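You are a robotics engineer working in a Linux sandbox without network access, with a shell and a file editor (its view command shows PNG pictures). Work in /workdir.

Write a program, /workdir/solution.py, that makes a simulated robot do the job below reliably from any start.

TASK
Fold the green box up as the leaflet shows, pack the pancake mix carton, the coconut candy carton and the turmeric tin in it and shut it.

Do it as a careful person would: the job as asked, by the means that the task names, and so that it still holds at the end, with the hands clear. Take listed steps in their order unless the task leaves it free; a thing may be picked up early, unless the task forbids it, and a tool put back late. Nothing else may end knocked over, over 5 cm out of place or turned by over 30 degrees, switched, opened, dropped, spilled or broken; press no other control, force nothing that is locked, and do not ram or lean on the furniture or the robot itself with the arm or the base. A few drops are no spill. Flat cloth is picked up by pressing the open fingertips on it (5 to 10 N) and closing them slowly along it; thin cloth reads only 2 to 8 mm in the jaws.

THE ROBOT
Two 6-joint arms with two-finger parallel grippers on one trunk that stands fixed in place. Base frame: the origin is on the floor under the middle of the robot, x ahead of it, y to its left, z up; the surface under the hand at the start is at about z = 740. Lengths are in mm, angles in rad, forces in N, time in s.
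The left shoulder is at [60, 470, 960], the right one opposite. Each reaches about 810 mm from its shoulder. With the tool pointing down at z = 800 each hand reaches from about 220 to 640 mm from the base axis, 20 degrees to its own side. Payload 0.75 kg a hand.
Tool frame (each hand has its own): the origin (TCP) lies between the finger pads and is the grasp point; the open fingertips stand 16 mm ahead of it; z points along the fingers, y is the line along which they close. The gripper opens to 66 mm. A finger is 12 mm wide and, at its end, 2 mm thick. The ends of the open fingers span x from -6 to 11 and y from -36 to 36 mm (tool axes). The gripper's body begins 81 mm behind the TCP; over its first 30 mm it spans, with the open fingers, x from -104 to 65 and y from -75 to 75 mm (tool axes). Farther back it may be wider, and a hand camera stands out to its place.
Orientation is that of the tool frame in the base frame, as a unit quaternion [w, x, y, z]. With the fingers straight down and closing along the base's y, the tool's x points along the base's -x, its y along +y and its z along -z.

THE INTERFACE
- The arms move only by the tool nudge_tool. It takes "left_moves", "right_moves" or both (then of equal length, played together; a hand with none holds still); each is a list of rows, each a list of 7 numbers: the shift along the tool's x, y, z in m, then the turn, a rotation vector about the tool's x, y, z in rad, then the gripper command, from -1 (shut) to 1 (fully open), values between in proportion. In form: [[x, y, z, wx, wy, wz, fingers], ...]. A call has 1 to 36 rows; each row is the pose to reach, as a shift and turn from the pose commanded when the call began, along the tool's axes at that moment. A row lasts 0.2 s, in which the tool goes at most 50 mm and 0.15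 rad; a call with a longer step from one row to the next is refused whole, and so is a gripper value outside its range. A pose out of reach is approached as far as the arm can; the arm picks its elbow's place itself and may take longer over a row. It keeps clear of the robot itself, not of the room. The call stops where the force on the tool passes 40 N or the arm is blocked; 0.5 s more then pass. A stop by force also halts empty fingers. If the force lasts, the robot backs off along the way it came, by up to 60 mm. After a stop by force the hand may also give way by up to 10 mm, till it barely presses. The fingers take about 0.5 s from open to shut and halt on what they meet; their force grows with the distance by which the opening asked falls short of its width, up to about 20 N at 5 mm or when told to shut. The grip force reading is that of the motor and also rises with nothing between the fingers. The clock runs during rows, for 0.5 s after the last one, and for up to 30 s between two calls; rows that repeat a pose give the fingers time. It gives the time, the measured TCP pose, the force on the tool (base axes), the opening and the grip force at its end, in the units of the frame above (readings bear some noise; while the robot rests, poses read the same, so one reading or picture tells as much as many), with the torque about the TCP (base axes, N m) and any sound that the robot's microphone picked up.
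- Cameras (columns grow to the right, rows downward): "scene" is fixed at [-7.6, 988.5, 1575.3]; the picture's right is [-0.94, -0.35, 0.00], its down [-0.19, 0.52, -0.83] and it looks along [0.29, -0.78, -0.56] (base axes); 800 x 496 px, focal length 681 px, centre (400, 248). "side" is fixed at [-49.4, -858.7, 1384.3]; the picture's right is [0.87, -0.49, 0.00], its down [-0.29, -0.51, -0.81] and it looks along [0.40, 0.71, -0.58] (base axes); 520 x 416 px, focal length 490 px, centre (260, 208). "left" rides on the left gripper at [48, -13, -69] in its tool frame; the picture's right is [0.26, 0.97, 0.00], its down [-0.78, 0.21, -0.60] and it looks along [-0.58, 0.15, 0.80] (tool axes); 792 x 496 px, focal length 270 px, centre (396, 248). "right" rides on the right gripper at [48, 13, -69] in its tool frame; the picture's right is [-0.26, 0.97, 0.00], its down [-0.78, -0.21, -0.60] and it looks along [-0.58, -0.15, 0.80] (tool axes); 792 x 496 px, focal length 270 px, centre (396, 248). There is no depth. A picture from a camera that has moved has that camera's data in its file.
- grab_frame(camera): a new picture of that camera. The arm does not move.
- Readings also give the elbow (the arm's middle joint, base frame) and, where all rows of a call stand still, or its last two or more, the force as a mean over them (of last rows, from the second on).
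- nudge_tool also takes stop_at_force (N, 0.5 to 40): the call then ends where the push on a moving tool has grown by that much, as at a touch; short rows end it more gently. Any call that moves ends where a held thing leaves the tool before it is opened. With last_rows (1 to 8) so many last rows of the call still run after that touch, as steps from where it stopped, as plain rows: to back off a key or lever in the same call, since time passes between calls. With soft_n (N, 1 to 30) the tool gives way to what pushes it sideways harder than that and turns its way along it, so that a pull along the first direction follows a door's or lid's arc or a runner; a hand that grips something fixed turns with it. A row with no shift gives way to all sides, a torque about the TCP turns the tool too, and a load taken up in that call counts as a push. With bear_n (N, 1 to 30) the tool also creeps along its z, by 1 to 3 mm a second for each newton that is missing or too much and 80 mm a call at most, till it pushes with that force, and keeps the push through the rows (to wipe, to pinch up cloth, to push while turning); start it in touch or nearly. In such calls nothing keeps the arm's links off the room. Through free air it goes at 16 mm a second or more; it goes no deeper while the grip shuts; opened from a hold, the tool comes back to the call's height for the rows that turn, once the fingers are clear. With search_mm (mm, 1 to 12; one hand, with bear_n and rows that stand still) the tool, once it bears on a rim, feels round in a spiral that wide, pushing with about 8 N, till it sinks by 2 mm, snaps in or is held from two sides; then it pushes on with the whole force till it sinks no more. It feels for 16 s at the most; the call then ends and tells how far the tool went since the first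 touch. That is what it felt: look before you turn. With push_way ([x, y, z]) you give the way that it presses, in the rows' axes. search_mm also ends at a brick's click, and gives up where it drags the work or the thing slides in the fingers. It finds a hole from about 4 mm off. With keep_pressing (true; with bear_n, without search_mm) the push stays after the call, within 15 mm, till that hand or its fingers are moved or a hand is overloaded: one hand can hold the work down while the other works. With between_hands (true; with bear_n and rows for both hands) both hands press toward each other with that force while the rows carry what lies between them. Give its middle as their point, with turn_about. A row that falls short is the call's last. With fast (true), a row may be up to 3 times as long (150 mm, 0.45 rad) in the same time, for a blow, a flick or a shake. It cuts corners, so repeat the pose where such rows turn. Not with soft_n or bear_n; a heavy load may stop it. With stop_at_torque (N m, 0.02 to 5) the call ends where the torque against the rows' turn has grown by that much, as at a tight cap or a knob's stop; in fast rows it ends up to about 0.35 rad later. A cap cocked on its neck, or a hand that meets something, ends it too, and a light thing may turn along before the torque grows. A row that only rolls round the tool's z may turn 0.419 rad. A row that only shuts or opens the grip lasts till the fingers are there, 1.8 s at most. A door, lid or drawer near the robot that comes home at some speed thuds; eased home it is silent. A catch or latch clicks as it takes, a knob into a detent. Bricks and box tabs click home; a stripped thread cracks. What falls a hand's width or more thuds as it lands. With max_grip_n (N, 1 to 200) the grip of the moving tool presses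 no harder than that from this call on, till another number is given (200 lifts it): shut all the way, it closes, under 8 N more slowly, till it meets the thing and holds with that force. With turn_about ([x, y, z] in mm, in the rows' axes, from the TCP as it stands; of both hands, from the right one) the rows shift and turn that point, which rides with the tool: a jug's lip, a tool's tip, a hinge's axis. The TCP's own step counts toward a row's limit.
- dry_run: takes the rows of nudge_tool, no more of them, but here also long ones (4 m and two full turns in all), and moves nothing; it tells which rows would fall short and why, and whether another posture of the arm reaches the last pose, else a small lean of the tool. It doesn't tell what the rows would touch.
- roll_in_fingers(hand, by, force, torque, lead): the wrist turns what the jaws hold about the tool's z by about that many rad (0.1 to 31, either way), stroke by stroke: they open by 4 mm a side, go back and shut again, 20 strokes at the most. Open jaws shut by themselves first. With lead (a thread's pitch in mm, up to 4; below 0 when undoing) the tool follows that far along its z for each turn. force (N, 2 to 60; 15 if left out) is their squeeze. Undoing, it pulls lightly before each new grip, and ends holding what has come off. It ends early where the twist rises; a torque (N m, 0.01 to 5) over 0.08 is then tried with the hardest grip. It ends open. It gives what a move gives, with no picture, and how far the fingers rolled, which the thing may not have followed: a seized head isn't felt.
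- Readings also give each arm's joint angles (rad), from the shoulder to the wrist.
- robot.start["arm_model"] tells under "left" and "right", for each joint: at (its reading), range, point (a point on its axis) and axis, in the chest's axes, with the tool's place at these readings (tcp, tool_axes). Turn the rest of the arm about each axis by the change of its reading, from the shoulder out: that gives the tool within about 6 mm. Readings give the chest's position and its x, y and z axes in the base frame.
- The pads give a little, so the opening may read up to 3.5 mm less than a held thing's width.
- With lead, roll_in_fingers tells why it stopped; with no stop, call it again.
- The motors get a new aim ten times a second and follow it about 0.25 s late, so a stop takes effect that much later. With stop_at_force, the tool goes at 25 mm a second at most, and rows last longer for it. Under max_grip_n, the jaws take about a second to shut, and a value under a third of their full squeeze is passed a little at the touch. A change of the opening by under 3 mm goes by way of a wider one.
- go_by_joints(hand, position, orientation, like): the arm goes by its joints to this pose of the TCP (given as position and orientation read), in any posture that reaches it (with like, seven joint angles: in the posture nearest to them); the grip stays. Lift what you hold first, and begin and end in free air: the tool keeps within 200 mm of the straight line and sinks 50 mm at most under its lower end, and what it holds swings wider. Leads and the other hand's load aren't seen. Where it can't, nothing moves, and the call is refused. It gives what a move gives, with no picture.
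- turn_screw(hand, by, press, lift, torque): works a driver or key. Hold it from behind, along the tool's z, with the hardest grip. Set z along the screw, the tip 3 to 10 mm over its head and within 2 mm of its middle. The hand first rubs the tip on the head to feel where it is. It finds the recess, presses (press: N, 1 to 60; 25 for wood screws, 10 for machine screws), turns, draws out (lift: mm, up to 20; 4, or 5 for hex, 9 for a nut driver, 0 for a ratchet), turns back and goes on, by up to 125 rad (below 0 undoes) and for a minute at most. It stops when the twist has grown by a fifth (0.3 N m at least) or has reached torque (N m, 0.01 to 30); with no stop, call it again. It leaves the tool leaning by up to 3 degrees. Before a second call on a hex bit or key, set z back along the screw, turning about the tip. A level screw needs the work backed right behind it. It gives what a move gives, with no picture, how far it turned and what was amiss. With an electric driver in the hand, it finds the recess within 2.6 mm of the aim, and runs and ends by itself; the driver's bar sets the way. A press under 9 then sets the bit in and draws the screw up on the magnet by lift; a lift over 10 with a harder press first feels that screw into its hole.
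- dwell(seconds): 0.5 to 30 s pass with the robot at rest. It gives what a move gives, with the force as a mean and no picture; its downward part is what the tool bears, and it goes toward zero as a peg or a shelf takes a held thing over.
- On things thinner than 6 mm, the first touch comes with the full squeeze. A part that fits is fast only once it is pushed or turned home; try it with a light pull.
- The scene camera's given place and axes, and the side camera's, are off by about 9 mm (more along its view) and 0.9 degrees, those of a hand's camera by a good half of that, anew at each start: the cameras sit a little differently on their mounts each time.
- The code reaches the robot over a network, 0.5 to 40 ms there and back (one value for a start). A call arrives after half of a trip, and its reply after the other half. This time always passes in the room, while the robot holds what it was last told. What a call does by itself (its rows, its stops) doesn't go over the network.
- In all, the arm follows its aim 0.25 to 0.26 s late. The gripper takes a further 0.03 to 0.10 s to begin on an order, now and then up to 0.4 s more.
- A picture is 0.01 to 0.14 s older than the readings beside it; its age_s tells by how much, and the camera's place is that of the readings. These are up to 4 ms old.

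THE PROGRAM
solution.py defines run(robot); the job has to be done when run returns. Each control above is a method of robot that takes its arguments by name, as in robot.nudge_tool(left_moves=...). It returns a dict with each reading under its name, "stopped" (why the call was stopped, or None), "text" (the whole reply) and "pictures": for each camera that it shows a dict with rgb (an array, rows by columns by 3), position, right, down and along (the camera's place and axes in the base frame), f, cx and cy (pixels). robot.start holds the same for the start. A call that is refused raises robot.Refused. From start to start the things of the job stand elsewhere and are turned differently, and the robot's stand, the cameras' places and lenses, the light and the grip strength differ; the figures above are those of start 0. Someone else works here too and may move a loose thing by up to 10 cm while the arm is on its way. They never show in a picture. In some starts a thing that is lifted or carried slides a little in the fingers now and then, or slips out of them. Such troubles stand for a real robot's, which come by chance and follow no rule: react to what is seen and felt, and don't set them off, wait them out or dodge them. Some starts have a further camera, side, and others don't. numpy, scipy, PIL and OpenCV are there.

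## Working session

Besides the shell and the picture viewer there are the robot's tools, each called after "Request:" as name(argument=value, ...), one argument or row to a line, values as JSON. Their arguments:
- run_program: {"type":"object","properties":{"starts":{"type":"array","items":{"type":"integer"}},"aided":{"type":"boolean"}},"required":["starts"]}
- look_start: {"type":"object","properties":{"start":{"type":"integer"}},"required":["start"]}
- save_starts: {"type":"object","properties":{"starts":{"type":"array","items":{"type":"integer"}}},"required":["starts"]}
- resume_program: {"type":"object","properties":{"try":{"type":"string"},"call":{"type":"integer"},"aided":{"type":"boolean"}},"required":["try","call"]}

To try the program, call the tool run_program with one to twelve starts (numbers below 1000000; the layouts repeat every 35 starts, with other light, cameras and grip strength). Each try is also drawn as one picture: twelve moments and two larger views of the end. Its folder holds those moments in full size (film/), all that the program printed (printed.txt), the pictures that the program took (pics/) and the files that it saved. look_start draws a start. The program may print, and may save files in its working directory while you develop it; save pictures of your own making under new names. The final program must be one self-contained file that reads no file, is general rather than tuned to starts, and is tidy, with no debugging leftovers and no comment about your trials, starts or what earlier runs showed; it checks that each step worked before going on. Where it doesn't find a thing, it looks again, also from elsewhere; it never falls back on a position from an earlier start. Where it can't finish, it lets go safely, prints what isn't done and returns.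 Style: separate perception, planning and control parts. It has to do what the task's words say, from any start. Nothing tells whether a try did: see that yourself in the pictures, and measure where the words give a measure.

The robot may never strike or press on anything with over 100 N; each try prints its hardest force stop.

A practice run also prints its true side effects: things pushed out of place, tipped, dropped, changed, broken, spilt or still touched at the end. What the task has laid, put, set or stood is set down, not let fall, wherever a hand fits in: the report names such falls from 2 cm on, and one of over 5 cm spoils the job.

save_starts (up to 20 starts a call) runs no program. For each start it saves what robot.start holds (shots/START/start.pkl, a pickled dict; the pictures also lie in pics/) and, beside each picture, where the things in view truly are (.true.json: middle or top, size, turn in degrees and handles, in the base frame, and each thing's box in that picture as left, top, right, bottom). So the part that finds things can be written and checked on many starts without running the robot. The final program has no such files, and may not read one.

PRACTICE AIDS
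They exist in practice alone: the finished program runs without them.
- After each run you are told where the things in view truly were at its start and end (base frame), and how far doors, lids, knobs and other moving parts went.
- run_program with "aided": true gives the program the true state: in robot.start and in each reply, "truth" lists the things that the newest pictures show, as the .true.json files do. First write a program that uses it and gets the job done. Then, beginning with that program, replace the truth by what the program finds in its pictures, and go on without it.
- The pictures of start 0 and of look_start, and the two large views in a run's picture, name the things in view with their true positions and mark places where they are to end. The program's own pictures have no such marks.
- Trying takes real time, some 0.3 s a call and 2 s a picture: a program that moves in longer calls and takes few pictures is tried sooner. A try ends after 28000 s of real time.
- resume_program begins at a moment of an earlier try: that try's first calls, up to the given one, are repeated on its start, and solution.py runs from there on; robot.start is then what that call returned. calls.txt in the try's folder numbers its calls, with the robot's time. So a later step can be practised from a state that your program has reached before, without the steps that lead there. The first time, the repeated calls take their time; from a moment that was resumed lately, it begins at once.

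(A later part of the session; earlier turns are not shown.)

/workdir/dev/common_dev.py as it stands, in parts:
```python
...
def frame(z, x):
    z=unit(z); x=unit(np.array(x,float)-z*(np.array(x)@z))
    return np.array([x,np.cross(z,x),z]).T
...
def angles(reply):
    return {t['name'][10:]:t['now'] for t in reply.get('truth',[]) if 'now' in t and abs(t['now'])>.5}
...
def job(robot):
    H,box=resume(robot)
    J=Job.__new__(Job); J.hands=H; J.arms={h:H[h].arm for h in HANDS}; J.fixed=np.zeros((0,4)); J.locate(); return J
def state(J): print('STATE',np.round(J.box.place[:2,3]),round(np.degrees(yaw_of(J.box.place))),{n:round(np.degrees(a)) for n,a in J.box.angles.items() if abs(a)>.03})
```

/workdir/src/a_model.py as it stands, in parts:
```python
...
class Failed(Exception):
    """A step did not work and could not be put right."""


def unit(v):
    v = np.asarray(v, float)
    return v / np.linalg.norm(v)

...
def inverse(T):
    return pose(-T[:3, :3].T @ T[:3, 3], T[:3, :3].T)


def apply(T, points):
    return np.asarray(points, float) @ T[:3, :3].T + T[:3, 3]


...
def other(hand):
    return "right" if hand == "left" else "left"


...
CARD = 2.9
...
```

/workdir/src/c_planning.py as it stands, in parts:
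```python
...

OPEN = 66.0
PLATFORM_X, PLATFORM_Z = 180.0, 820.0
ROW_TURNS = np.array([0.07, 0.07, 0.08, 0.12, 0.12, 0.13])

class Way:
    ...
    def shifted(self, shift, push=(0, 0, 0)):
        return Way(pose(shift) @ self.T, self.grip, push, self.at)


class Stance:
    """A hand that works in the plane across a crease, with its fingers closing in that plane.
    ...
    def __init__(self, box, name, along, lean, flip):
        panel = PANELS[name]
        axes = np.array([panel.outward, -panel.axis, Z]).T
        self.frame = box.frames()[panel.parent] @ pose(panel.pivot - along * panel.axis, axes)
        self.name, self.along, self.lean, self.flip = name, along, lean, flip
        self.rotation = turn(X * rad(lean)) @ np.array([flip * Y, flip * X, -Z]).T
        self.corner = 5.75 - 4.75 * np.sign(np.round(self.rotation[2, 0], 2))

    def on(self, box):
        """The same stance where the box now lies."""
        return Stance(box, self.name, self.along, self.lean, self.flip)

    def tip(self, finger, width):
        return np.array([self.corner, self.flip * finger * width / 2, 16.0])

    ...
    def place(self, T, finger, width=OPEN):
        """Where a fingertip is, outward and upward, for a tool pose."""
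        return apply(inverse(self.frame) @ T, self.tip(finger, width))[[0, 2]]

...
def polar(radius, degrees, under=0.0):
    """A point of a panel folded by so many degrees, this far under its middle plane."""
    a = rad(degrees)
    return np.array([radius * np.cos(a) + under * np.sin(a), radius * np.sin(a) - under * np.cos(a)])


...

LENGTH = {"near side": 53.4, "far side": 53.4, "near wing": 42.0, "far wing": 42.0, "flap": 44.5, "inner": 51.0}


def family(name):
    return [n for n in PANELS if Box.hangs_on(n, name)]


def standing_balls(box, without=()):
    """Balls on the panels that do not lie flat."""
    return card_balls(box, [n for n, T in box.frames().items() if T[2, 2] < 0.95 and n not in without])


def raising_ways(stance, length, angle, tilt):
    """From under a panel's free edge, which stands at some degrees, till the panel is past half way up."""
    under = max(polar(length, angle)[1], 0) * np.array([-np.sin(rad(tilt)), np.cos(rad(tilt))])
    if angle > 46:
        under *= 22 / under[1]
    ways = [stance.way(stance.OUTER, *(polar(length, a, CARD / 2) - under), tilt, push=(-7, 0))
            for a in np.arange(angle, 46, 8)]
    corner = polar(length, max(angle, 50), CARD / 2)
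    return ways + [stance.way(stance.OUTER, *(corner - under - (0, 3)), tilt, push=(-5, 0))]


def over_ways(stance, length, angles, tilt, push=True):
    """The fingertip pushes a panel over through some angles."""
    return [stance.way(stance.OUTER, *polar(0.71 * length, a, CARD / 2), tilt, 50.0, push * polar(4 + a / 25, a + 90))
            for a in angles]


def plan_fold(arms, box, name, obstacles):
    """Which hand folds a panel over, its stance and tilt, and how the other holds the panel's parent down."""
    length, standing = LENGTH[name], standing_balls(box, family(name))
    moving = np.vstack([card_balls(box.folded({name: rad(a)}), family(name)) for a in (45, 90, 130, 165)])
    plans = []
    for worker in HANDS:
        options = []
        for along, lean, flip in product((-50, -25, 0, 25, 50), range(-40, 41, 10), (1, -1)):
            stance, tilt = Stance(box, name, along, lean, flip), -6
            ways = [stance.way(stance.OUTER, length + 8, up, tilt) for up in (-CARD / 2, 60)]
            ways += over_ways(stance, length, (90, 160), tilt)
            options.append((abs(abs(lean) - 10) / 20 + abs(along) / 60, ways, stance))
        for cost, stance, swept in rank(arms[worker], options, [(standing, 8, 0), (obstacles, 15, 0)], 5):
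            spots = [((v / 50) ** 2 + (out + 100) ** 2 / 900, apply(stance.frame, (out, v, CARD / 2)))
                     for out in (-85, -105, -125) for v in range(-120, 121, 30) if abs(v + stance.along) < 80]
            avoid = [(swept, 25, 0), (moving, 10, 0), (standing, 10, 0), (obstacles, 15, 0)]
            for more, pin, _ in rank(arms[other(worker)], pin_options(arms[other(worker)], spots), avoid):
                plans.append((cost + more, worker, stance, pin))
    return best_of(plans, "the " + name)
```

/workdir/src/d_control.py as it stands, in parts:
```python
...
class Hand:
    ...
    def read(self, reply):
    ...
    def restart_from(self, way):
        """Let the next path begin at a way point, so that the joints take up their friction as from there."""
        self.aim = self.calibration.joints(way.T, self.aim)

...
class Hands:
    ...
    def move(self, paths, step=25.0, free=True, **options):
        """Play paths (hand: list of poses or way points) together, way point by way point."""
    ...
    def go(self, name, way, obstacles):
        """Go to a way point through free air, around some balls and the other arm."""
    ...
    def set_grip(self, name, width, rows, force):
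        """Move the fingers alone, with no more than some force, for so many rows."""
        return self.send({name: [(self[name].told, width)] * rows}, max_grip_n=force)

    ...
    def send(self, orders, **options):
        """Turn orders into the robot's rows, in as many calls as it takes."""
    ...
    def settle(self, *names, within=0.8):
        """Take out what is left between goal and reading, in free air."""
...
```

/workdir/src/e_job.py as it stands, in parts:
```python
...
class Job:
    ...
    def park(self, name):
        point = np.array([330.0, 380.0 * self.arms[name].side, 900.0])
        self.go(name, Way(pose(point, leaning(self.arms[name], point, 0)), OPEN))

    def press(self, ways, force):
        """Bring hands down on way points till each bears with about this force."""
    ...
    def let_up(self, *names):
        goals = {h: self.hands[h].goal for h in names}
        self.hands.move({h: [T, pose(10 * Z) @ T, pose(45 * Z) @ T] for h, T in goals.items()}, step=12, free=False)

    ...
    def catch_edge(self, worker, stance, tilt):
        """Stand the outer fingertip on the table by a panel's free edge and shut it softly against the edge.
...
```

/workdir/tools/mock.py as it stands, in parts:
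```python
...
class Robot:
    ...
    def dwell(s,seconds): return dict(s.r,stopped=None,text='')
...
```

```bash
cd /workdir; cat src/d_control.py src/e_job.py; cat dev/common_dev.py dev/e10.py; cat tools/build.sh
```

```text
# =====================================================================================
# CONTROL: the two hands
# =====================================================================================

class Hand:
    """One arm's state: what it was told, what it reads, and how far its joints trail."""

    STIFFNESS = np.array([230.0, 230.0, 230.0, 115.0, 115.0, 60.0]) * 1000

    def __init__(self, name, start):
        self.name = name
        self.arm = Arm(name, start)
        self.calibration = Calibration(self.arm)
        self.read(start)
        self.told = self.aim = self.q = np.array(start["arm_model"][name]["at"])[Arm.JOINTS]
        self.way = np.zeros(6)
        self.strain = np.zeros(6)
        self.grip = 66.0
        self.trail = {1: np.array([-.003, -.009, -.007, -.005, -.002, -.005]),
                      -1: np.array([.003, .0048, .003, .005, .007, .005])}

    def read(self, reply):
        q = np.array(reply[self.name + "_joint angles"])[Arm.JOINTS]
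        tcp = self.arm.tool(q)[:3, 3]
        J = self.arm.levers(q, tcp)
        self.q = q + J @ np.linalg.solve(J.T @ J + 1e5 * np.eye(3), reply[self.name + "_position"] - tcp)
        self.force = np.array(reply[self.name + "_wrist_force"])
        self.moment = np.array(reply[self.name + "_moment"])
        self.width = reply[self.name + "_grip_width"]

    @property
    def pose(self):
        """Where the tool truly is."""
        return self.calibration.tool(self.q)

    @property
    def goal(self):
        """Where the tool was last sent."""
        return self.calibration.tool(self.aim)

    def restart_from(self, way):
        """Let the next path begin at a way point, so that the joints take up their friction as from there."""
        self.aim = self.calibration.joints(way.T, self.aim)

    def strain_for(self, q, way):
        """How far beyond their places the joints have to be told, to exert a way point's force."""
        return self.arm.levers(q, apply(self.arm.tool(q), way.at)) @ way.push / self.STIFFNESS

    def trail_scale(self, q, way):
        """A shoulder that lifts trails in proportion to the weight that it bears."""
        scale = np.ones(6)
        if way[1] < 0:
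            scale[1] = max(self.arm.weight_torques(q)[1], 2.0)
        return scale

    def expected_trail(self, q, way):
        return np.where(way > 0, self.trail[1], np.where(way < 0, self.trail[-1], 0)) * self.trail_scale(q, way)

    def learn_trail(self, joints):
        """Take in how far the given joints trail after a move through free air."""
        seen = (self.q - self.told) / self.trail_scale(self.q, self.way)
        for j in np.flatnonzero(joints):
            self.trail[self.way[j]][j] += 0.35 * (seen[j] - self.trail[self.way[j]][j])


class Hands:
    """Moves the hands along paths of true poses, making up for the joints' friction."""

    def __init__(self, robot):
        self.robot = robot
        self.hand = {name: Hand(name, robot.start) for name in HANDS}
        self.heard = ""
        self.log = []

    def __getitem__(self, name):
        return self.hand[name]

    def look(self, camera):
        picture = self.robot.grab_frame(camera=camera)["pictures"][camera]
        if camera in HANDS:
            return View(picture, self[camera].calibration, self[camera].q)
        return View(picture)

    def move(self, paths, step=25.0, free=True, **options):
        """Play paths (hand: list of poses or way points) together, way point by way point."""
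        paths = {h: [w if isinstance(w, Way) else Way(w) for w in path] for h, path in paths.items()}
        count = max(len(path) for path in paths.values())
        now = {h: (self[h].goal, self[h].aim, self[h].grip, self[h].strain) for h in paths}
        rows = {h: [] for h in paths}
        for k in range(count):
            targets = {h: path[min(k, len(path) - 1)] for h, path in paths.items()}
            gaps = np.array([apart(now[h][0], targets[h].T) for h in paths])
            pieces = int(max(gaps[:, 0].max() / step, gaps[:, 1].max() / min(0.1, step / 120))) + 1
            for h, way in targets.items():
                start, q, grip_was, strain_was = now[h]
                grip = grip_was if way.grip is None else way.grip
                for share in np.arange(1, pieces + 1) / pieces:
                    q = self[h].calibration.joints(blend(start, way.T, share), q)
                    if q is None:
                        raise Failed(f"the {h} hand cannot reach {np.round(way.T[:3, 3])}")
                    strain = strain_was + (self[h].strain_for(q, way) - strain_was) * share
                    rows[h].append((q, grip_was + (grip - grip_was) * share, strain))
                now[h] = (way.T, q, grip, strain)
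        return self.play(rows, free, **options)

    def balls(self, name):
        return arm_balls(self[name].arm, self[name].q, self[name].grip)

    def go(self, name, way, obstacles):
        """Go to a way point through free air, around some balls and the other arm."""
        hand = self[name]
        way = way if isinstance(way, Way) else Way(way)
        grip = hand.grip if way.grip is None else way.grip
        q = hand.calibration.joints(way.T)
        if q is None:
            raise Failed(f"the {name} hand cannot reach {np.round(way.T[:3, 3])}")
        path, least = plan_route(hand.arm, hand.aim, q, max(grip, hand.grip),
                                 np.vstack([obstacles, self.balls(other(name))]))
        if least < 4:
            raise Failed(f"the {name} hand has no free way to {np.round(way.T[:3, 3])}")
        return self.play({name: [(q, grip, np.zeros(6)) for q in path]})

    def set_grip(self, name, width, rows, force):
        """Move the fingers alone, with no more than some force, for so many rows."""
        return self.send({name: [(self[name].told, width)] * rows}, max_grip_n=force)

    def play(self, rows, free=True, slew=1.0, **options):
        """Send rows of joint angles, openings and strains, each joint told ahead by what it will trail."""
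        orders, travel = {}, {}
        for h, path in rows.items():
            hand = self[h]
            orders[h], travel[h], loose, mark = [], np.zeros(6), hand.told - hand.strain, hand.aim.copy()
            lead = loose - hand.aim
            for q, grip, strain in path:
                change = q - mark
                moves = np.abs(change) > np.where(change * hand.way > 0, 0.0, 0.0015)
                way = np.where(moves, np.sign(change), hand.way)
                travel[h] = np.where(way == hand.way, travel[h], 0) + np.abs(change) * moves
                loose = np.where(moves, q - hand.expected_trail(q, way), loose)
                mark, hand.way = np.where(moves, q, mark), way
                lead = lead + np.clip(loose - q - lead, -slew, slew)
                orders[h].append((q + lead + strain, grip))
            hand.aim, hand.strain = path[-1][0], path[-1][2]
        reply = self.send(orders, **options)
        if free and not reply["stopped"]:
            for h in rows:
                if not self[h].strain.any():
                    self[h].learn_trail((travel[h] > 0.03) & (self[h].way != 0))
        return reply

    def send(self, orders, **options):
        """Turn orders into the robot's rows, in as many calls as it takes."""
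        names = list(orders)
        last = {h: self[h].told for h in names}
        steps = []
        for k in range(len(orders[names[0]])):
            gaps = np.array([apart(self[h].arm.tool(last[h]), self[h].arm.tool(orders[h][k][0])) for h in names])
            pieces = int(max(gaps[:, 0].max() / 46, gaps[:, 1].max() / 0.135)) + 1
            for i in range(1, pieces + 1):
                steps.append({h: (last[h] + (orders[h][k][0] - last[h]) * i / pieces, orders[h][k][1]) for h in names})
            last = {h: orders[h][k][0] for h in names}
        for first in range(0, len(steps), 36):
            batch, moves = steps[first:first + 36], {}
            for h in names:
                back = inverse(self[h].arm.tool(self[h].told))
                shifts = [(back @ self[h].arm.tool(s[h][0]), s[h][1]) for s in batch]
                moves[h + "_moves"] = [[*map(float, D[:3, 3] / 1000), *map(float, turn_vector(D[:3, :3])),
                                        float(np.clip(grip / 33 - 1, -1, 1))] for D, grip in shifts]
                self[h].told, self[h].grip = batch[-1][h]
            reply = self.robot.nudge_tool(**moves, **options)
            self.take(reply)
            if reply["stopped"] or "out of reach" in reply["text"]:
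                print("stopped:", reply["stopped"], [l for l in reply["text"].split("\n") if "reach" in l])  # DEBUG
                for h in names:
                    self[h].told = self[h].aim = self[h].q
                    self[h].way, self[h].strain = np.zeros(6), np.zeros(6)
                raise Failed("stopped")
            for h in names: self.log.append((h, self[h].told, self[h].q, self[h].force, self[h].moment, self[h].way))  # DEBUG
        return reply

    def take(self, reply):
        self.reply = reply
        for hand in self.hand.values():
            hand.read(reply)
        for line in reply["text"].split("\n"):
            if "sound" in line or "click" in line or "heard" in line:
                self.heard += line + "\n"
                print("HEARD", line)  # DEBUG

    def settle(self, *names, within=0.8):
        """Take out what is left between goal and reading, in free air."""
        for _ in range(3):
            orders = {}
            for h in names:
                hand = self[h]
                distance, angle = apart(hand.pose, hand.goal)
                if distance > within or angle > 0.015:
                    miss = hand.aim - hand.q
                    moves = np.abs(miss) > np.array([.001, .001, .0015, .004, .003, .008])
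                    way = np.where(moves, np.sign(miss), hand.way)
                    told = np.where(way == hand.way, hand.told + miss * moves,
                                    hand.aim - 0.9 * hand.expected_trail(hand.aim, way))
                    hand.way = way
                    orders[h] = [(told, hand.grip)]
            if not orders:
                return
            self.send(orders)


# =====================================================================================
# CONTROL: the job
# =====================================================================================

class Job:
    def __init__(self, robot):
        self.hands = Hands(robot)
        self.arms = {h: self.hands[h].arm for h in HANDS}
        self.box = None
        self.fixed = np.zeros((0, 4))

    def angle(self, name):
        return np.degrees(self.box.angles[name])

    def go(self, name, way):
        self.hands.go(name, way, np.vstack([self.fixed, standing_balls(self.box)]))

    def park(self, name):
        point = np.array([330.0, 380.0 * self.arms[name].side, 900.0])
        self.go(name, Way(pose(point, leaning(self.arms[name], point, 0)), OPEN))

    def press(self, ways, force):
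        """Bring hands down on way points till each bears with about this force."""
        hands = self.hands
        for h, way in ways.items():
            self.go(h, way.shifted(35 * Z))
        push = dict.fromkeys(ways, 0.6 * force)
        hands.move({h: [w.shifted(8 * Z)] for h, w in ways.items()})
        hands.move({h: [w, w.shifted(0 * Z, -Z * push[h] / 2), w.shifted(0 * Z, -Z * push[h])]
                    for h, w in ways.items()}, step=6, free=False)
        for _ in range(4):
            off = [h for h in ways if abs(hands[h].force[2] - force) > 3]
            if not off:
                break
            for h in off:
                push[h] += np.clip(0.8 * (force - hands[h].force[2]), -6, 8)
            hands.move({h: [ways[h].shifted(0 * Z, -Z * push[h])] for h in off}, free=False)
        print("press", {h: (hands[h].force, round(push[h], 1)) for h in ways})  # DEBUG
        return push

    def let_up(self, *names):
        goals = {h: self.hands[h].goal for h in names}
        self.hands.move({h: [T, pose(10 * Z) @ T, pose(45 * Z) @ T] for h, T in goals.items()}, step=12, free=False)

    def drag(self, place):
        """Slide the blank to a place with a hand at each end of its floor."""
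        plans, spots = {}, {"left": (0, -140, CARD), "right": (0, 170, CARD)}
        for h, spot in spots.items():
            start, end = apply(self.box.place, spot), apply(place, spot)
            options = pin_options(self.arms[h], [(0, start)], end - start)
            plans[h] = best_of(rank(self.arms[h], options, [(self.fixed, 15, 0)]), "sliding the blank")[0]
        push = self.press(plans, 13)
        places = [blend(self.box.place, place, share) for share in np.linspace(0.125, 1, 8)]
        self.hands.move({h: [plans[h].shifted(apply(T, spot) - apply(self.box.place, spot), -Z * push[h]) for T in places]
                         for h, spot in spots.items()}, step=8, free=False)
        print("dragged", [self.hands[h].force for h in HANDS])  # DEBUG
        self.let_up(*HANDS)
        self.locate()

    def catch_edge(self, worker, stance, tilt):
        """Stand the outer fingertip on the table by a panel's free edge and shut it softly against the edge.

        Gives the height at which the fingertip reads, or None where it met no edge.
        """
        hands, hand, length = self.hands, self.hands[worker], LENGTH[stance.name]
        for depth in range(0, 11, 2):
            way = stance.way(stance.OUTER, length + 4, -depth, tilt, push=(0, -3))
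            hands.move({worker: [way]}, step=4, free=False)
            if hand.force[2] > 6:
                break
        hands.set_grip(worker, 0.0, 7, 3)
        self.report("edge w%.0f" % hand.width, worker, stance)  # DEBUG
        out, level = stance.place(hand.pose, stance.OUTER, hand.width)
        return level if out > length - 7 and hand.width > 20 else None

    def lift_edge(self, worker, stance, tilt, top):
        """Lift a flat panel's free edge by friction, so far that its crease takes a set.

        The very tip holds little, so it first raises the edge by what the crease's own friction keeps up,
        and then takes a lower hold.
        """
        hands, hand, length = self.hands, self.hands[worker], LENGTH[stance.name]

        def holding(angle, up):
            way = stance.way(stance.OUTER, *(polar(length, angle) + (4, up)), tilt, push=polar(-2, angle))
            way.grip = 0.0
            return way

        hands.move({worker: [stance.way(stance.OUTER, length + 8, 7, tilt)]})
        hands.settle(worker)
        level = self.catch_edge(worker, stance, tilt)
        if level is not None:
            hand.restart_from(holding(0, level - 7))
            up = level - 4
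            for _ in range(18):
                hands.move({worker: [holding(0, up)]}, step=1.0, free=False, slew=0.012)
                risen = stance.place(hand.pose, stance.OUTER, hand.width)[1] - level
                print(round(up - level, 1), round(risen, 1), hand.force[2], end=" | ")  # DEBUG
                if risen > 0.034 * length:
                    break
                up += 0.7 + 0.35 * np.clip(hand.force[2], 0, 6)
            self.report("\nrisen", worker, stance)  # DEBUG
            hands.set_grip(worker, OPEN, 2, 200)
            level = self.catch_edge(worker, stance, tilt)
        if level is not None:
            hand.restart_from(holding(0, level - 5))
            ways = [holding(0, level - 3)] + [holding(a, level) for a in np.linspace(0, top, 22)]
            hands.move({worker: ways}, step=3, free=False, slew=0.008, max_grip_n=5)
            self.report("lifted w%.0f" % hand.width, worker, stance)  # DEBUG
        hands.set_grip(worker, OPEN, 1, 200)
        hands.move({worker: [stance.way(stance.OUTER, length + 10, 30, tilt)]}, step=12, free=False)

    def push_over(self, worker, stance, tilt, final, hold):
        """Fold a panel whose free edge is off the table over to some degrees, and hold it there."""
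        hands, hand, length = self.hands, self.hands[worker], LENGTH[stance.name]
        finger, angle = stance.OUTER, self.angle(stance.name)
        ways = raising_ways(stance, length, angle, tilt)
        start = ways[0].shifted(stance.frame[:3, 0] * 8)
        hands.move({worker: [start.shifted(Z * 12), start]}, step=12)
        hands.move({worker: ways}, step=5, free=False)
        self.report("raised", worker, stance)  # DEBUG
        ways = over_ways(stance, length, np.linspace(max(90, angle + 10), final, 6), tilt)
        hands.move({worker: ways}, step=6, free=False)
        last, extra = ways[-1], np.zeros(2)
        for _ in range(4):
            self.report("over", worker, stance)  # DEBUG
            miss = stance.place(last.T, finger, last.grip) - stance.place(hand.pose, finger, last.grip)
            if np.linalg.norm(miss) < 2 or np.linalg.norm(hand.force) > 27:
                break
            extra += miss.clip(-4, 4)
            hands.move({worker: [last.shifted(stance.frame[:3, [0, 2]] @ extra, last.push)]}, free=False)
        hands.take(hands.robot.dwell(seconds=hold))
        self.report("held", worker, stance)  # DEBUG
        ways = [stance.way(finger, *polar(0.71 * length, a, 6), tilt, 50.0) for a in np.linspace(final - 15, 100, 3)]
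        ways += [stance.way(finger, 22, up, tilt, 50.0) for up in (0.8 * length, length + 25)]
        hands.move({worker: ways}, step=12, free=False)
        self.report("done", worker, stance)  # DEBUG

    def fold_over(self, name, finals):
        """Crease a panel so far over that it springs back to about upright."""
        worker, stance, pin = plan_fold(self.arms, self.box, name, self.fixed)
        tilt, length = -6, LENGTH[name]
        print("==", name, worker, stance.along, stance.lean, stance.flip, "pin", np.round(apply(inverse(stance.frame) @ pin.T, pin.at)), np.round(pin.T[:3, 2], 2))  # DEBUG
        self.park(other(worker))
        self.go(worker, stance.way(stance.OUTER, length + 8, 45, tilt))
        self.press({other(worker): pin}, 21)
        for _ in range(5):
            self.locate()
            if self.angle(name) > 6:
                break
            self.lift_edge(worker, stance.on(self.box), tilt, 40)
        else:
            raise Failed(f"the {name} could not be lifted off the table")
        for final, hold in finals:
            self.push_over(worker, stance.on(self.box), tilt, final, hold)
            self.locate()
        self.let_up(other(worker))

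import pickle, os
def frame(z, x):
    z=unit(z); x=unit(np.array(x,float)-z*(np.array(x)@z))
    return np.array([x,np.cross(z,x),z]).T
def tips(p,R,lat=0.0):
    return pose(np.asarray(p,float)-R@np.array([5.0,lat,16.0]),R)
DOWN=frame([0,0,-1],[-1,0,0])
def truth_box(reply):
    T={t['name']:t for t in reply['truth']}; b=T['green box']
    return on_table(*b['centre'][:2],rad(b['yaw']))
def angles(reply):
    return {t['name'][10:]:t['now'] for t in reply.get('truth',[]) if 'now' in t and abs(t['now'])>.5}
def dev_calibrate(H,box):
    views=[]
    c=box.place[:3,3]
    for h,sg in (('left',1),('right',-1)):
        H.move({other(h):[pose([300,-sg*400,980],DOWN)]},step=40)
        for (dx,dy,z,tx,ty,yaw) in [(-30,120,900,0,-.3,0),(-60,60,830,.3,-.5,1.2),(-10,130,820,-.1,-.2,-1.2),(-100,20,850,.5,-.6,0),(0,170,810,.3,0,0.3),(-70,80,880,-.1,-.6,-.7),(-40,100,810,.5,-.7,.8)]:
            R=frame([tx,ty*sg,-1],[-np.cos(yaw),np.sin(yaw)*sg,0])
            T=pose([c[0]+dx,c[1]+(dy if sg>0 else -dy-130),z],R)
            if H[h].calibration.joints(T) is None: print('skip'); continue
            H.move({h:[T,T]},step=40); views.append(H.look(h))
            print(h,'err',np.round(H[h].pose[:3,3]-T[:3,3],1))
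    H.move({'right':[pose([300,-400,980],DOWN)]},step=40)
    box,n,doubt=fit_box(views,box,shift=10,reaches=(30,20,12,8,5,3,3),calibrations=[H[h].calibration for h in HANDS])
    print('box',np.round(box.place[:2,3],1),np.degrees(yaw_of(box.place)),n,doubt)
    for h in HANDS: v=H[h].calibration.values; print(h,np.round(np.degrees(v[:12]),2),np.round(v[12:15],1),np.round(np.degrees(v[15:]),2))
    return box,views
def save_state(H,box,name):
    pickle.dump((H.hand,box),open('/workdir/tmp/state_%s.pkl'%name,'wb')) if False else None
    pickle.dump(dict(hands={h:{k:v for k,v in vars(H[h]).items() if k not in('arm','calibration')}|dict(values=H[h].calibration.values) for h in HANDS},place=box.place,angles=box.angles),open('/workdir/tmp/state_%s.pkl'%name,'wb'))
def load_state(robot,name):
    s0=pickle.load(open('/workdir/shots/0/start.pkl','rb'))
    st=robot.start
    class R0: start=s0
    H=Hands(R0); H.robot=robot
    d=pickle.load(open('/workdir/tmp/state_%s.pkl'%name,'rb'))
    for h in HANDS:
        v=dict(d['hands'][h]); H[h].calibration.values=v.pop('values'); vars(H[h]).update(v)
    return H,Box(d['place'],d['angles'])

def show(H,tag,cam='scene'):
    r=H.robot.grab_frame(camera=cam)
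    T={t['name']:t for t in r.get('truth',[])}
    b=T.get('green box',{})
    print(tag,b.get('centre'),b.get('yaw'),b.get('tilt'),angles(r),'| F',H['left'].force,H['right'].force)
def tip_of(H,h,box):
    return np.round(apply(inverse(box.place)@H[h].pose,[5,0,16]),1)
def bt(box,p,z,x,lat=0.0):
    "tip pose given in box frame"
    return box.place@tips(p,frame(z,x),lat)
def stiffness(H):
    "regress joint torque on lag"
    rows=[]
    for h,told,q,F,M,way in H.log:
        a=H[h].arm; _,_,axes,T=a.links(q)
        rows.append((told-q, -(a.levers(q,T[:3,3])@F/1000+axes@M), a.weight_torques(q)))
    d,t,g=map(np.array,zip(*rows))
    K=[]
    for j in range(6):
        A=np.c_[d[:,j],g[:,j]]; c=np.linalg.lstsq(A,t[:,j],rcond=None)[0]; K.append(c[0])
        print('joint',j,np.round(c,2),'rms',np.round(np.std(t[:,j]-A@c),3),'of',np.round(np.std(t[:,j]),3))
    return np.array(K)
def _key(r): return '/workdir/tmp/st/%.2f_%.1f_%.1f.pkl'%(r['t'],r['left_position'][0],r['right_position'][1])
_send=Hands.send
def _saving_send(self,*a,**k):
    return _save(self,_send(self,*a,**k))
def _save(self,r):
    if os.environ.get('MOCK'): return r
    pickle.dump({h:{k:v for k,v in vars(self[h]).items() if k not in('arm','calibration')}|dict(values=self[h].calibration.values) for h in HANDS}|dict(reply={k:v for k,v in r.items() if k!='pictures'}),open(_key(r),'wb'))
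    return r
Hands.send=_saving_send
def resume(robot,fallback='cal12'):
    H,box=load_state(robot,fallback)
    import glob
    num=lambda f:np.array(os.path.basename(f)[:-4].split('_'),float)
    fs=[f for f in glob.glob('/workdir/tmp/st/*.pkl') if np.all(abs(num(f)-num(_key(robot.start)))<(.15,.45,.45))]
    fs=[(f,pickle.load(open(f,'rb'))) for f in sorted(fs,key=os.path.getmtime)]
    fs=[d for f,d in fs if all(np.abs(np.array(d['reply'][h+'_position'])-robot.start[h+'_position']).max()<.45 for h in HANDS)]
    if fs:
        d=fs[-1]
        for h in HANDS:
            v=dict(d[h]); H[h].calibration.values=v.pop('values'); vars(H[h]).update(v)
    else:
        print('RESYNC!!'); g=H['left']; g.read(robot.start); g.told=g.aim=g.q; g.way=np.zeros(6)
    H.reply=robot.start
    return H,None
TN={'near side':'right side','far side':'left side','near wing':'right lid wing','far wing':'left lid wing','flap':'lid flap','inner':'inner wall','top':'wall top','front':'front wall','back':'back wall','lid':'lid',
 'near front ear':'right front ear','far front ear':'left front ear','near back ear':'right back ear','far back ear':'left back ear'}
_known={}
def true_box(H,look=False):
    r=H.robot.grab_frame(camera='scene') if look else H.reply
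    for t in r['truth']: _known[t['name']]=t
    b=_known['green box']
    return Box(on_table(*b['centre'][:2],rad(b['yaw'])),{n:rad(_known['green box '+t]['now']) for n,t in TN.items() if 'green box '+t in _known})


def dev_locate(self,*a,**k):
    self.box=true_box(self.hands,True)
Job.locate=dev_locate
def dev_report(self,t,h,S):
    H=self.hands; hand=H[h]; b=true_box(H); a=b.angles[S.name]; S2=S.on(b); p=S2.place(hand.pose,1,hand.width)
    sh=apply(inverse(S.frame)@S2.frame,[0,0,0])
    print(t,'tip',np.round(p,1),'r,u %.1f %.1f'%(p@(np.cos(a),np.sin(a)),p@(-np.sin(a),np.cos(a))),'F',np.round(S.across(hand.force)),'ang %.1f'%np.degrees(a),np.round(sh[:2]))
Job.report=dev_report
def job(robot):
    H,box=resume(robot)
    J=Job.__new__(Job); J.hands=H; J.arms={h:H[h].arm for h in HANDS}; J.fixed=np.zeros((0,4)); J.locate(); return J
def state(J): print('STATE',np.round(J.box.place[:2,3]),round(np.degrees(yaw_of(J.box.place))),{n:round(np.degrees(a)) for n,a in J.box.angles.items() if abs(a)>.03})
def run(robot):
    J=job(robot)
    J.let_up('right')
    if os.environ.get('MOCK'):
        Job.locate=lambda s:None; J.box=Box(on_table(425,40,np.pi),{'far side':.3,'near side':.3}); Job.catch_edge=lambda *a:1.; J.lift_edge('left',Stance(J.box,'near side',0,10,-1),-6,42)
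    J.fold_over('far side',[(125,25),(158,4)]); state(J)
    J.fold_over('near side',[(158,10)]); state(J)
#!/bin/bash
# build.sh [extra files]: concatenates src into solution.py
cd /workdir; cat src/[a-z]_*.py "$@" > solution.py
```

```bash
cd /workdir; wc -l runs/031_start12/calls.txt; awk '{print substr($0,1,70)}' runs/031_start12/calls.txt | sed -n '95,125p'; python3 - <<'E'
import json
t=json.load(open('/workdir/shots/12/pics/000_scene.true.json'))
t=t if isinstance(t,list) else t.get('things',t)
for x in t:
    if 'lid' in x['name'] or 'inner' in x['name'] or x['name']=='green box' or 'leaf' in x['name']: print(x)
E
cat src/b_perception.py
```

```text
163 runs/031_start12/calls.txt
95 175.3 s nudge_tool
96 200.8 s dwell
97 202.9 s nudge_tool
98 203.0 s grab_frame
99 204.8 s nudge_tool
100 205.7 s nudge_tool
101 208.9 s nudge_tool
102 209.6 s nudge_tool
103 210.4 s nudge_tool
104 211.1 s nudge_tool
105 211.8 s nudge_tool
106 216.4 s dwell
107 219.7 s nudge_tool
108 219.8 s grab_frame
109 221.3 s nudge_tool
110 230.4 s nudge_tool
111 232.5 s nudge_tool
112 235.5 s nudge_tool
113 236.4 s nudge_tool
114 237.8 s nudge_tool
115 238.5 s nudge_tool
116 238.5 s grab_frame
117 239.5 s nudge_tool
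118 240.2 s nudge_tool
119 241.0 s nudge_tool
120 241.7 s nudge_tool
121 242.9 s nudge_tool
122 249.6 s nudge_tool
123 251.0 s nudge_tool
124 251.7 s nudge_tool
125 252.5 s nudge_tool
{'name': 'green box', 'centre': [459.0, 78.0, 741.0], 'size': [183.0, 193.0, 3.0], 'yaw': -175.0, 'tilt': 0, 'foot_top_z': [740.0, 743.0], 'box': [370, 179, 483, 251]}
{'name': 'green box right lid wing', 'centre': [374.0, -176.0, 741.0], 'handles': [[359.0, -190.0, 741.0]], 'moves': 'turns', 'axis': [-0.09, 1.0, 0.0], 'pivot': [395.0, -171.0, 741.0], 'now': 0.0, 'shut_open': [90.0, 0.0], 'box': [395, 270, 443, 341]}
{'name': 'green box lid', 'centre': [481.0, -162.0, 741.0], 'moves': 'turns', 'axis': [-1.0, -0.09, 0.0], 'pivot': [473.0, -71.0, 741.0], 'now': 0.0, 'shut_open': [90.0, 0.0], 'box': [409, 250, 539, 344]}
{'name': 'green box inner wall', 'centre': [441.0, 260.0, 741.0], 'handles': [[440.0, 278.0, 741.0]], 'moves': 'turns', 'axis': [1.0, 0.09, 0.0], 'pivot': [444.0, 234.0, 741.0], 'now': -0.0, 'shut_open': [90.0, 0.0], 'box': [360, 154, 436, 178]}
{'name': 'green box lid flap', 'centre': [492.0, -275.0, 741.0], 'handles': [[494.0, -290.0, 741.0]], 'moves': 'turns', 'axis': [-1.0, -0.09, 0.0], 'pivot': [490.0, -253.0, 741.0], 'now': 0.0, 'shut_open': [90.0, 0.0], 'box': [448, 319, 544, 363]}

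# =====================================================================================
# PERCEPTION
# =====================================================================================

class View:
    """One picture. A hand's picture knows the joint readings that it was taken at."""

    def __init__(self, picture, calibration=None, q=None):
        self.calibration, self.q = calibration, q
        self.f, self.centre = picture["f"], np.array([picture["cx"], picture["cy"]]) - 0.5
        self.given = pose(picture["position"], np.array([picture[k] for k in ("right", "down", "along")]).T)
        self.rgb = np.asarray(picture["rgb"])
        smooth = cv2.GaussianBlur(self.rgb.astype(np.float32), (0, 0), 0.7) + 3
        self.red = smooth[..., 0]
        self.bright = smooth.max(axis=2)
        self.greenness = np.log(smooth[..., 1] / smooth[..., 0])
        self.yellowness = np.log(smooth[..., 1] / smooth[..., 2])
        self.slack = np.zeros(6)
        self.update()

    def update(self):
        """Work the camera's pose out anew from the calibration and this picture's own slack."""
        if self.calibration:
            q = self.q + self.calibration.error(self.q) + self.slack
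            self.camera = self.calibration.arm.tool(q) @ self.calibration.camera_in_tool()
        else:
            self.camera = pose(self.given[:3, 3] + self.slack[:3], turn(self.slack[3:]) @ self.given[:3, :3])

    def slack_spread(self):
        return np.array([.002, .002, .003, .004, .004, .005]) if self.calibration else np.r_[[8.0] * 3, [0.012] * 3]

    def slack_twists(self):
        """How each slack value moves the camera, as rows of a turn and a shift of the origin."""
        if not self.calibration:
            return np.array([np.r_[0, 0, 0, e] for e in np.eye(3)]
                            + [np.r_[e, np.cross(self.camera[:3, 3], e)] for e in np.eye(3)])
        arm = self.calibration.arm
        elbow, wrist, axes, _ = arm.links(self.q + self.calibration.error(self.q))
        return np.c_[axes, np.cross([arm.shoulder, arm.shoulder, elbow, wrist, wrist, wrist], axes)]

    def calibration_twists(self):
        joints = self.slack_twists()
        axes = self.calibration.tool(self.q)[:3, :3].T
        return np.vstack([joints, joints * self.calibration.arm.weight_torques(self.q)[:, None],
                          np.c_[np.zeros((3, 3)), axes], np.c_[axes, np.cross(self.camera[:3, 3], axes)]])

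    def local(self, points):
        return (np.asarray(points, float) - self.camera[:3, 3]) @ self.camera[:3, :3]

    def project(self, points):
        p = self.local(points)
        return self.centre + self.f * p[..., :2] / np.maximum(p[..., 2:], 5.0)

    def on_plane(self, pixels, z):
        rays = np.c_[(np.asarray(pixels, float) - self.centre) / self.f, np.ones(len(pixels))] @ self.camera[:3, :3].T
        return self.camera[:3, 3] + rays * ((z - self.camera[2, 3]) / np.minimum(rays[:, 2:], -1e-3))

    @staticmethod
    def sample(image, pixels):
        return map_coordinates(image, [pixels[..., 1], pixels[..., 0]], order=1, cval=np.nan)

    def fill(self, mask, corners, value=1):
        """Draw a flat polygon into a mask, cut off where it passes behind the camera."""
        p, kept = self.local(corners), []
        for a, b in zip(p, np.roll(p, -1, axis=0)):
            if a[2] > 10:
                kept.append(a)
            if (a[2] > 10) != (b[2] > 10):
                kept.append(a + (b - a) * (10 - a[2]) / (b[2] - a[2]))
        if len(kept) > 2:
            kept = np.array(kept)
            pixels = self.centre + self.f * kept[:, :2] / kept[:, 2:]
            cv2.fillPoly(mask, [np.round(pixels * 8).astype(np.int32)], value, shift=3)

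    def silhouette(self, box):
        mask = np.zeros(self.red.shape, np.uint8)
        for name, frame in box.frames().items():
            self.fill(mask, apply(frame, PANELS[name].corners + Z * CARD / 2))
        return mask


def find_edges(view, box, reach):
    """Match the box's outline with steps from green to table within reach pixels of it.

    Gives the outline's points, their panels, the normals in the picture and the offsets along them.
    """
    names = list(PANELS)
    frames = box.frames()
    low = np.vstack([apply(frames[n], PANELS[n].edge_points) for n in names])
    normal = np.vstack([PANELS[n].edge_normals @ frames[n][:3, :3].T for n in names])
    up = np.vstack([np.tile(frames[n][:3, 2], (len(PANELS[n].edge_points), 1)) for n in names])
    owner = np.concatenate([[i] * len(PANELS[n].edge_points) for i, n in enumerate(names)])
    along = view.project(low + np.cross(up, normal)) - view.project(low)
    across = np.c_[along[:, 1], -along[:, 0]] / (np.linalg.norm(along, axis=1, keepdims=True) + 1e-9)
    across *= np.sign(np.sum(across * (view.project(low + normal) - view.project(low)), axis=1))[:, None]
    outer = np.sum(across * (view.project(low + CARD * up) - view.project(low)), axis=1) > 0
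    points = low + CARD * up * outer[:, None]
    pixels = view.project(points)
    covered = view.silhouette(box).astype(np.float32)
    keep = (view.local(points)[:, 2] > 40) & (view.sample(covered, pixels + 2.5 * across) < 0.3)
    keep &= view.sample(covered, pixels + 5 * across) < 0.3
    points, owner, across, pixels = points[keep], owner[keep], across[keep], pixels[keep]
    steps = np.arange(-reach - 3, reach + 3.01, 0.5)
    line = pixels[:, None] + steps[None, :, None] * across[:, None]
    red, green, yellow = (view.sample(image, line) for image in (view.red, view.greenness, view.yellowness))
    fitting = (green[:, :-12] > 0.15) & (green[:, 12:] < 0.05) & (yellow[:, 12:] > 0.2)
    rise = np.nan_to_num(np.where(fitting, red[:, 7:-5] - red[:, 5:-7], 0))
    best = np.clip((rise * (1 - 0.4 * np.abs(steps[6:-6]) / reach)).argmax(axis=1), 1, rise.shape[1] - 2)
    a, b, c = (rise[np.arange(len(best)), best + k] for k in (-1, 0, 1))
    found = (a > 0) & (c > 0) & (b > 5)
    offset = steps[6:-6][best] + np.clip(0.25 * (a - c) / np.minimum(a - 2 * b + c, -1e-6), -0.5, 0.5)
    return points[found], owner[found], across[found], offset[found]


def fit_box(views, guess, creases=None, shift=5.0, reaches=(12, 8, 5, 3, 3), calibrations=()):
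    """Fit the box's place, the given creases (name: spread) and calibrations to the pictures.

    Gives the box, the number of outline points that agree, and how uncertain each crease stays.
    """
    creases = creases or {}
    first_own = 3 + len(creases)
    first_slack = first_own + 18 * len(calibrations)
    spread = np.concatenate([[shift, shift, shift / 150], list(creases.values())]
                            + [c.SPREAD for c in calibrations] + [v.slack_spread() for v in views])
    x = np.concatenate([np.zeros(first_own)] + [c.values for c in calibrations] + [v.slack for v in views])
    moved = np.array([[Box.hangs_on(name, crease) for crease in creases] for name in PANELS], bool)
    box = guess
    for reach in reaches:
        frames, rows, offsets = box.frames(), [], []
        own = [np.r_[0, 0, 0, X], np.r_[0, 0, 0, Y], np.r_[Z, np.cross(box.place[:3, 3], Z)]]
        for name in creases:
            axis = frames[name][:3, :3] @ PANELS[name].axis
            own.append(np.r_[axis, np.cross(apply(frames[name], PANELS[name].pivot), axis)])
        for i, view in enumerate(views):
            view.update()
            points, owner, across, offset = find_edges(view, box, reach)
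            p = view.local(points)
            pull = (np.c_[across, -np.sum(across * p[:, :2], axis=1) / p[:, 2]] * view.f / p[:, 2:]) @ view.camera[:3, :3].T
            wrench = np.c_[np.cross(points, pull), pull]
            J = np.zeros((len(points), len(x)))
            J[:, :first_own] = wrench @ np.array(own).T
            J[:, 3:first_own] *= moved[owner]
            if view.calibration in calibrations:
                k = first_own + 18 * calibrations.index(view.calibration)
                J[:, k:k + 18] = -wrench @ view.calibration_twists().T
            J[:, first_slack + 6 * i:first_slack + 6 * i + 6] = -wrench @ view.slack_twists().T
            rows.append(J)
            offsets.append(offset)
        J, offset = np.vstack(rows), np.concatenate(offsets)
        step = np.zeros(len(x))
        for scale in np.array([0.5, 0.3, 0.2, 0.15]) * reach:
            weight = 1 / (1 + ((offset - J @ step) / scale) ** 2) / max(1.5, scale) ** 2
            information = J.T @ (J * weight[:, None]) + np.diag(spread**-2.0)
            step = np.linalg.solve(information, J.T @ (weight * offset) - x / spread**2)
        x = x + step
        place = on_table(*(guess.place[:2, 3] + x[:2]), yaw_of(guess.place) + x[2])
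        box = Box(place, guess.angles | {n: guess.angles[n] + x[3 + k] for k, n in enumerate(creases)})
        for k, calibration in enumerate(calibrations):
            calibration.values = x[first_own + 18 * k:first_own + 18 * k + 18]
        for i, view in enumerate(views):
            view.slack = x[first_slack + 6 * i:first_slack + 6 * i + 6]
            view.update()
    doubt = np.sqrt(np.diag(np.linalg.inv(information)))
    agreeing = int(np.sum(np.abs(offset - J @ step) < 1.0))
    return box, agreeing, dict(zip(["x", "y", "yaw", *creases], doubt))
```

```bash
cd /workdir; python3 - <<'E'
import re
s=open('src/a_model.py').read()
s=s.replace('''    """A step did not work and could not be put right."""
''','''    """A step did not work and could not be put right."""


class Stopped(Failed):
    """The robot ended a move early."""
''')
open('src/a_model.py','w').write(s)
s=open('src/d_control.py').read()
s=s.replace('''                for h in names:
                    self[h].told = self[h].aim = self[h].q
                    self[h].way, self[h].strain = np.zeros(6), np.zeros(6)
                raise Failed("stopped")''','''                for hand in self.hand.values():
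                    hand.told = hand.aim = hand.q
                    hand.way, hand.strain = np.zeros(6), np.zeros(6)
                raise Stopped(reply["stopped"] or "a pose was out of reach")''')
s=s.replace('''    def set_grip(self, name, width, rows, force):
        """Move the fingers alone, with no more than some force, for so many rows."""
        return self.send({name: [(self[name].told, width)] * rows}, max_grip_n=force)
''','''    def set_grip(self, name, widths, force):
        """Move the fingers alone, one opening a row, with no more than some force."""
        return self.send({name: [(self[name].told, width) for width in widths]}, max_grip_n=force)
''')
open('src/d_control.py','w').write(s)
s=open('src/e_job.py').read()
i=s.index('    def catch_edge')
s=s[:i]+'''    def catch_edge(self, worker, stance, angle):
        """Set the outer fingertip low beside a panel's free edge and shut it softly against the edge.

        Gives by how much the fingertip reads outside and above that edge, or None where it met none.
        """
        hands, hand = self.hands, self.hands[worker]
        edge = stance.edge(angle)
        if edge[1] > 24:
            hands.move({worker: [stance.way(stance.OUTER, *(edge + (8, -20)), SCOOP)]}, step=8)
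        for depth in range(0, 11 * (edge[1] <= 24), 2):
            hands.move({worker: [stance.way(stance.OUTER, edge[0] + 5, -depth, SCOOP, push=(0, -3))]}, step=4, free=False)
            if hand.force[2] > 6:
                break
        hands.set_grip(worker, [0.0] * 7, 3)
        self.report("edge w%.0f" % hand.width, worker, stance)  # DEBUG
        offset = stance.place(hand.pose, stance.OUTER, hand.width) - edge
        return offset if offset[0] > -9 and hand.width > 20 else None

    def raise_edge(self, worker, stance, offset, start, top):
        """Carry a caught edge up its arc by friction, while the shutting fingers keep up the push."""
        def holding(angle, lower=0.0):
            way = stance.way(stance.OUTER, *(stance.edge(angle) + offset + (5, -lower)), SCOOP, push=polar(-2, angle))
            way.grip = 0.0
            return way

        self.hands[worker].restart_from(holding(start, 5))
        ways = [holding(start, 3)] + [holding(a) for a in np.linspace(start, top, int((top - start) / 2) + 4)]
        self.hands.move({worker: ways}, step=3, free=False, slew=0.008, max_grip_n=5)
        self.report("raised w%.0f" % self.hands[worker].width, worker, stance)  # DEBUG
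        return self.hands[worker].width > 8

    def ease_off(self, worker):
        width = self.hands[worker].width
        self.hands.set_grip(worker, [*np.minimum(width + np.linspace(0, 14, 8), OPEN), OPEN], 5)

    def lift_panel(self, worker, stance):
        """Raise a panel past half way up. Gives how far its edge read outside its place, or None where it fell back.

        The very tip holds little, so a flat panel is first raised by what its crease's friction keeps up,
        and then taken lower.
        """
        hands, angle = self.hands, self.angle(stance.name)
        hands.move({worker: [stance.way(stance.OUTER, *(stance.edge(angle) + (9, 9)), SCOOP)]})
        hands.settle(worker)
        offset = self.catch_edge(worker, stance, angle)
        if offset is not None and angle < 3:
            self.raise_edge(worker, stance, offset, 0, 8)
            self.ease_off(worker)
            self.report("eased", worker, stance)  # DEBUG
            offset, angle = self.catch_edge(worker, stance, 0), 0
        if offset is not None and self.raise_edge(worker, stance, offset, angle, 64):
            return offset[0]
        hands.set_grip(worker, [OPEN], 200)
        hands.move({worker: [stance.way(stance.OUTER, stance.length + 10, stance.length, SCOOP)]}, step=12, free=False)
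        return None

    def push_over(self, worker, stance, shift, final, hold):
        """Fold a raised panel over to some degrees, and hold it there."""
        hands, hand, length = self.hands, self.hands[worker], stance.length
        finger, shift = stance.OUTER, stance.frame[:3, 0] * shift
        ways = [way.shifted(shift, way.push) for way in over_ways(stance, np.linspace(75, final, 8))]
        hands.move({worker: ways}, step=6, free=False, max_grip_n=200)
        last, extra = ways[-1], np.zeros(2)
        for _ in range(3):
            self.report("over", worker, stance)  # DEBUG
            miss = stance.place(last.T, finger, last.grip) - stance.place(hand.pose, finger, hand.width)
            if miss @ polar(1, final + 90) < 2 or np.linalg.norm(hand.force) > 25:
                break
            extra += miss.clip(-4, 4)
            hands.move({worker: [last.shifted(stance.frame[:3, [0, 2]] @ extra, last.push)]}, free=False)
        hands.dwell(hold)
        self.report("held", worker, stance)  # DEBUG
        ways = [stance.way(finger, *polar(0.78 * length, a, 6), SCOOP, 50.0) for a in np.linspace(final - 15, 100, 3)]
        ways += [stance.way(finger, 22, up, SCOOP, 50.0) for up in (0.8 * length, length + 25)]
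        hands.move({worker: ways}, step=12, free=False)
        self.report("done", worker, stance)  # DEBUG

    def fold_over(self, name, final, hold):
        """Crease a panel so far over that it springs back to about upright."""
        worker, stance, pin = plan_fold(self.arms, self.box, name, self.fixed)
        print("==", name, worker, stance.along, stance.lean, stance.flip, "pin", np.round(apply(inverse(stance.frame) @ pin.T, pin.at)), np.round(pin.T[:3, 2], 2))  # DEBUG
        self.park(other(worker))
        self.go(worker, stance.way(stance.OUTER, stance.length + 8, stance.length + 10, SCOOP))
        self.press({other(worker): pin}, 19)
        for _ in range(6):
            self.locate()
            stance = stance.on(self.box)
            shift = self.lift_panel(worker, stance)
            if shift is not None:
                self.push_over(worker, stance, shift, final, hold)
                break
        self.let_up(other(worker))
        self.locate()
'''
open('src/e_job.py','w').write(s)
s=open('src/d_control.py').read()
s=s.replace('''    def take(self, reply):''','''    def dwell(self, seconds):
        self.take(self.robot.dwell(seconds=seconds))

    def take(self, reply):''')
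open('src/d_control.py','w').write(s)
s=open('src/c_planning.py').read()
s=s.replace('''        self.name, self.along, self.lean, self.flip = name, along, lean, flip
''','''        self.name, self.along, self.lean, self.flip = name, along, lean, flip
        self.length = ((panel.corners - panel.pivot) @ panel.outward).max()
''')
s=s.replace('''    def tip(self, finger, width):''','''    def edge(self, degrees):
        """Where the underside of the panel's free edge is."""
        return polar(self.length, degrees, CARD / 2)

    def tip(self, finger, width):''')
i=s.index('def raising_ways'); j=s.index('def plan_fold')
s=s[:i]+'''def over_ways(stance, angles):
    """The outer fingertip pushes a raised panel over through some angles."""
    return [stance.way(stance.OUTER, *polar(np.interp(a, (75, 110), (0.86, 0.78)) * stance.length, a, CARD / 2),
                       SCOOP, 50.0, polar(4 + a / 25, a + 90)) for a in angles]


'''+s[j:]
s=s.replace('''LENGTH = {"near side": 53.4, "far side": 53.4, "near wing": 42.0, "far wing": 42.0, "flap": 44.5, "inner": 51.0}


''','')
s=s.replace('''    length, standing = LENGTH[name], standing_balls(box, family(name))''','''    standing = standing_balls(box, family(name))''')
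s=s.replace('''            stance, tilt = Stance(box, name, along, lean, flip), -6
            ways = [stance.way(stance.OUTER, length + 8, up, tilt) for up in (-CARD / 2, 60)]
            ways += over_ways(stance, length, (90, 160), tilt)
''','''            stance = Stance(box, name, along, lean, flip)
            ways = [stance.way(stance.OUTER, stance.length + 8, up, SCOOP) for up in (-CARD / 2, 60)]
            ways += over_ways(stance, (90, 160))
''')
s=s.replace('OPEN = 66.0\n','OPEN = 66.0\nSCOOP = -6.0\n')
open('src/c_planning.py','w').write(s)
E
cat > dev/e13.py <<'E'
def run(robot):
    J=job(robot)
    state(J)
    J.fold_over('near side',158,4); state(J)
E
tools/build.sh dev/common_dev.py dev/e13.py; cat tools/mock.py | head -70; N=20 python3 tools/mock.py runs/031_start12 109
```

```text
"""mock.py [run_dir call]: runs solution.py on an ideal robot to catch errors"""
import sys,os,pickle,glob,json,io,contextlib; os.environ['MOCK']='1'
sys.path.insert(0,'/workdir'); sys.path.insert(0,'/workdir/tools')
import numpy as np, solution as S, common
s0=common.start(0)
class Robot:
    class Refused(Exception): pass
    def __init__(s,start):
        s.start=start; s.arm={h:S.Arm(h,s0) for h in S.HANDS}; s.r=dict(start); s.t=0; s.calls=0
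        s.q={h:np.array(start[h+'_joint angles'])[S.Arm.JOINTS] for h in S.HANDS}
    def nudge_tool(s,**k):
        s.calls+=1
        for h in S.HANDS:
            rows=k.get(h+'_moves')
            if not rows: continue
            T0=s.arm[h].tool(s.q[h]); n=len(rows)
            for r in rows:
                q=s.arm[h].joints(T0@S.pose(np.array(r[:3])*1000,S.turn(r[3:6])),s.q[h])
                if q is None: print('MOCK unreachable',h); continue
                s.q[h]=q
            s.r[h+'_joint angles']=list(np.insert(s.q[h],2,0)); s.r[h+'_position']=list(s.arm[h].tool(s.q[h])[:3,3]); s.r[h+'_grip_width']=(rows[-1][6]+1)*33
        s.t+=n*.2+.5
        return dict(s.r,stopped=None,text='')
    def grab_frame(s,camera): s.calls+=1; return dict(pictures={camera:s0['pictures'][camera]},truth=s.r.get('truth',[]))
    def go_by_joints(s,**k): return dict(s.r,stopped=None,text='')
    def dwell(s,seconds): return dict(s.r,stopped=None,text='')
if len(sys.argv)>2:
    t=[l.split()[1] for l in open(sys.argv[1]+'/calls.txt') if l.split()[0]==sys.argv[2]][0]
    fs=[f for f in glob.glob('/workdir/tmp/st/*.pkl') if abs(float(os.path.basename(f).split('_')[0])-float(t))<.06]
    start=pickle.load(open(max(fs,key=os.path.getmtime),'rb'))['reply']
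else:
    d=pickle.load(open('/workdir/tmp/state_cal12.pkl','rb')); start=dict(s0)
    for h in S.HANDS:
        q=d['hands'][h]['q']; start[h+'_joint angles']=list(np.insert(q,2,0)); start[h+'_position']=list(S.Arm(h,s0).tool(q)[:3,3])
    start['truth']=list(common.truth(12).values())
R=Robot(start); out=io.StringIO()
try:
    with contextlib.redirect_stdout(out): S.run(R)
finally:
    L=out.getvalue().split('\n'); print('\n'.join([l for l in L[:-4] if 'MOCK' in l][:8]+L[-int(os.environ.get("N",4)):])); print('mock time',round(R.t),'calls',R.calls)
STATE [427.  53.] -173 {'far side': 95, 'far front ear': -42, 'far back ear': -43}
  plan the near side 4.3
== near side right 0 -20 -1 pin [-125.  -60.    1.] [ 0.13 -0.31 -0.94]
press {'left': (array([ 0.8, -0.3, -2.4]), np.float64(43.4))}
edge w0 tip [ 26.2 -21. ] r,u 26.1 -21.0 F [-4. -2.] ang 0.1 [0. 0.]
edge w0 tip [ 25. -15.] r,u 24.9 -15.0 F [-4. -2.] ang 0.1 [0. 0.]
edge w0 tip [ 24.2 -11.1] r,u 24.2 -11.1 F [-4. -2.] ang 0.1 [0. 0.]
edge w0 tip [23.8 -8.5] r,u 23.7 -8.6 F [-4. -2.] ang 0.1 [0. 0.]
edge w0 tip [23.5 -6.9] r,u 23.4 -6.9 F [-4. -2.] ang 0.1 [0. 0.]
edge w0 tip [23.3 -5.8] r,u 23.3 -5.9 F [-4. -2.] ang 0.1 [0. 0.]
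STATE [427.  53.] -173 {'far side': 95, 'far front ear': -42, 'far back ear': -43}

mock time 86 calls 91
```

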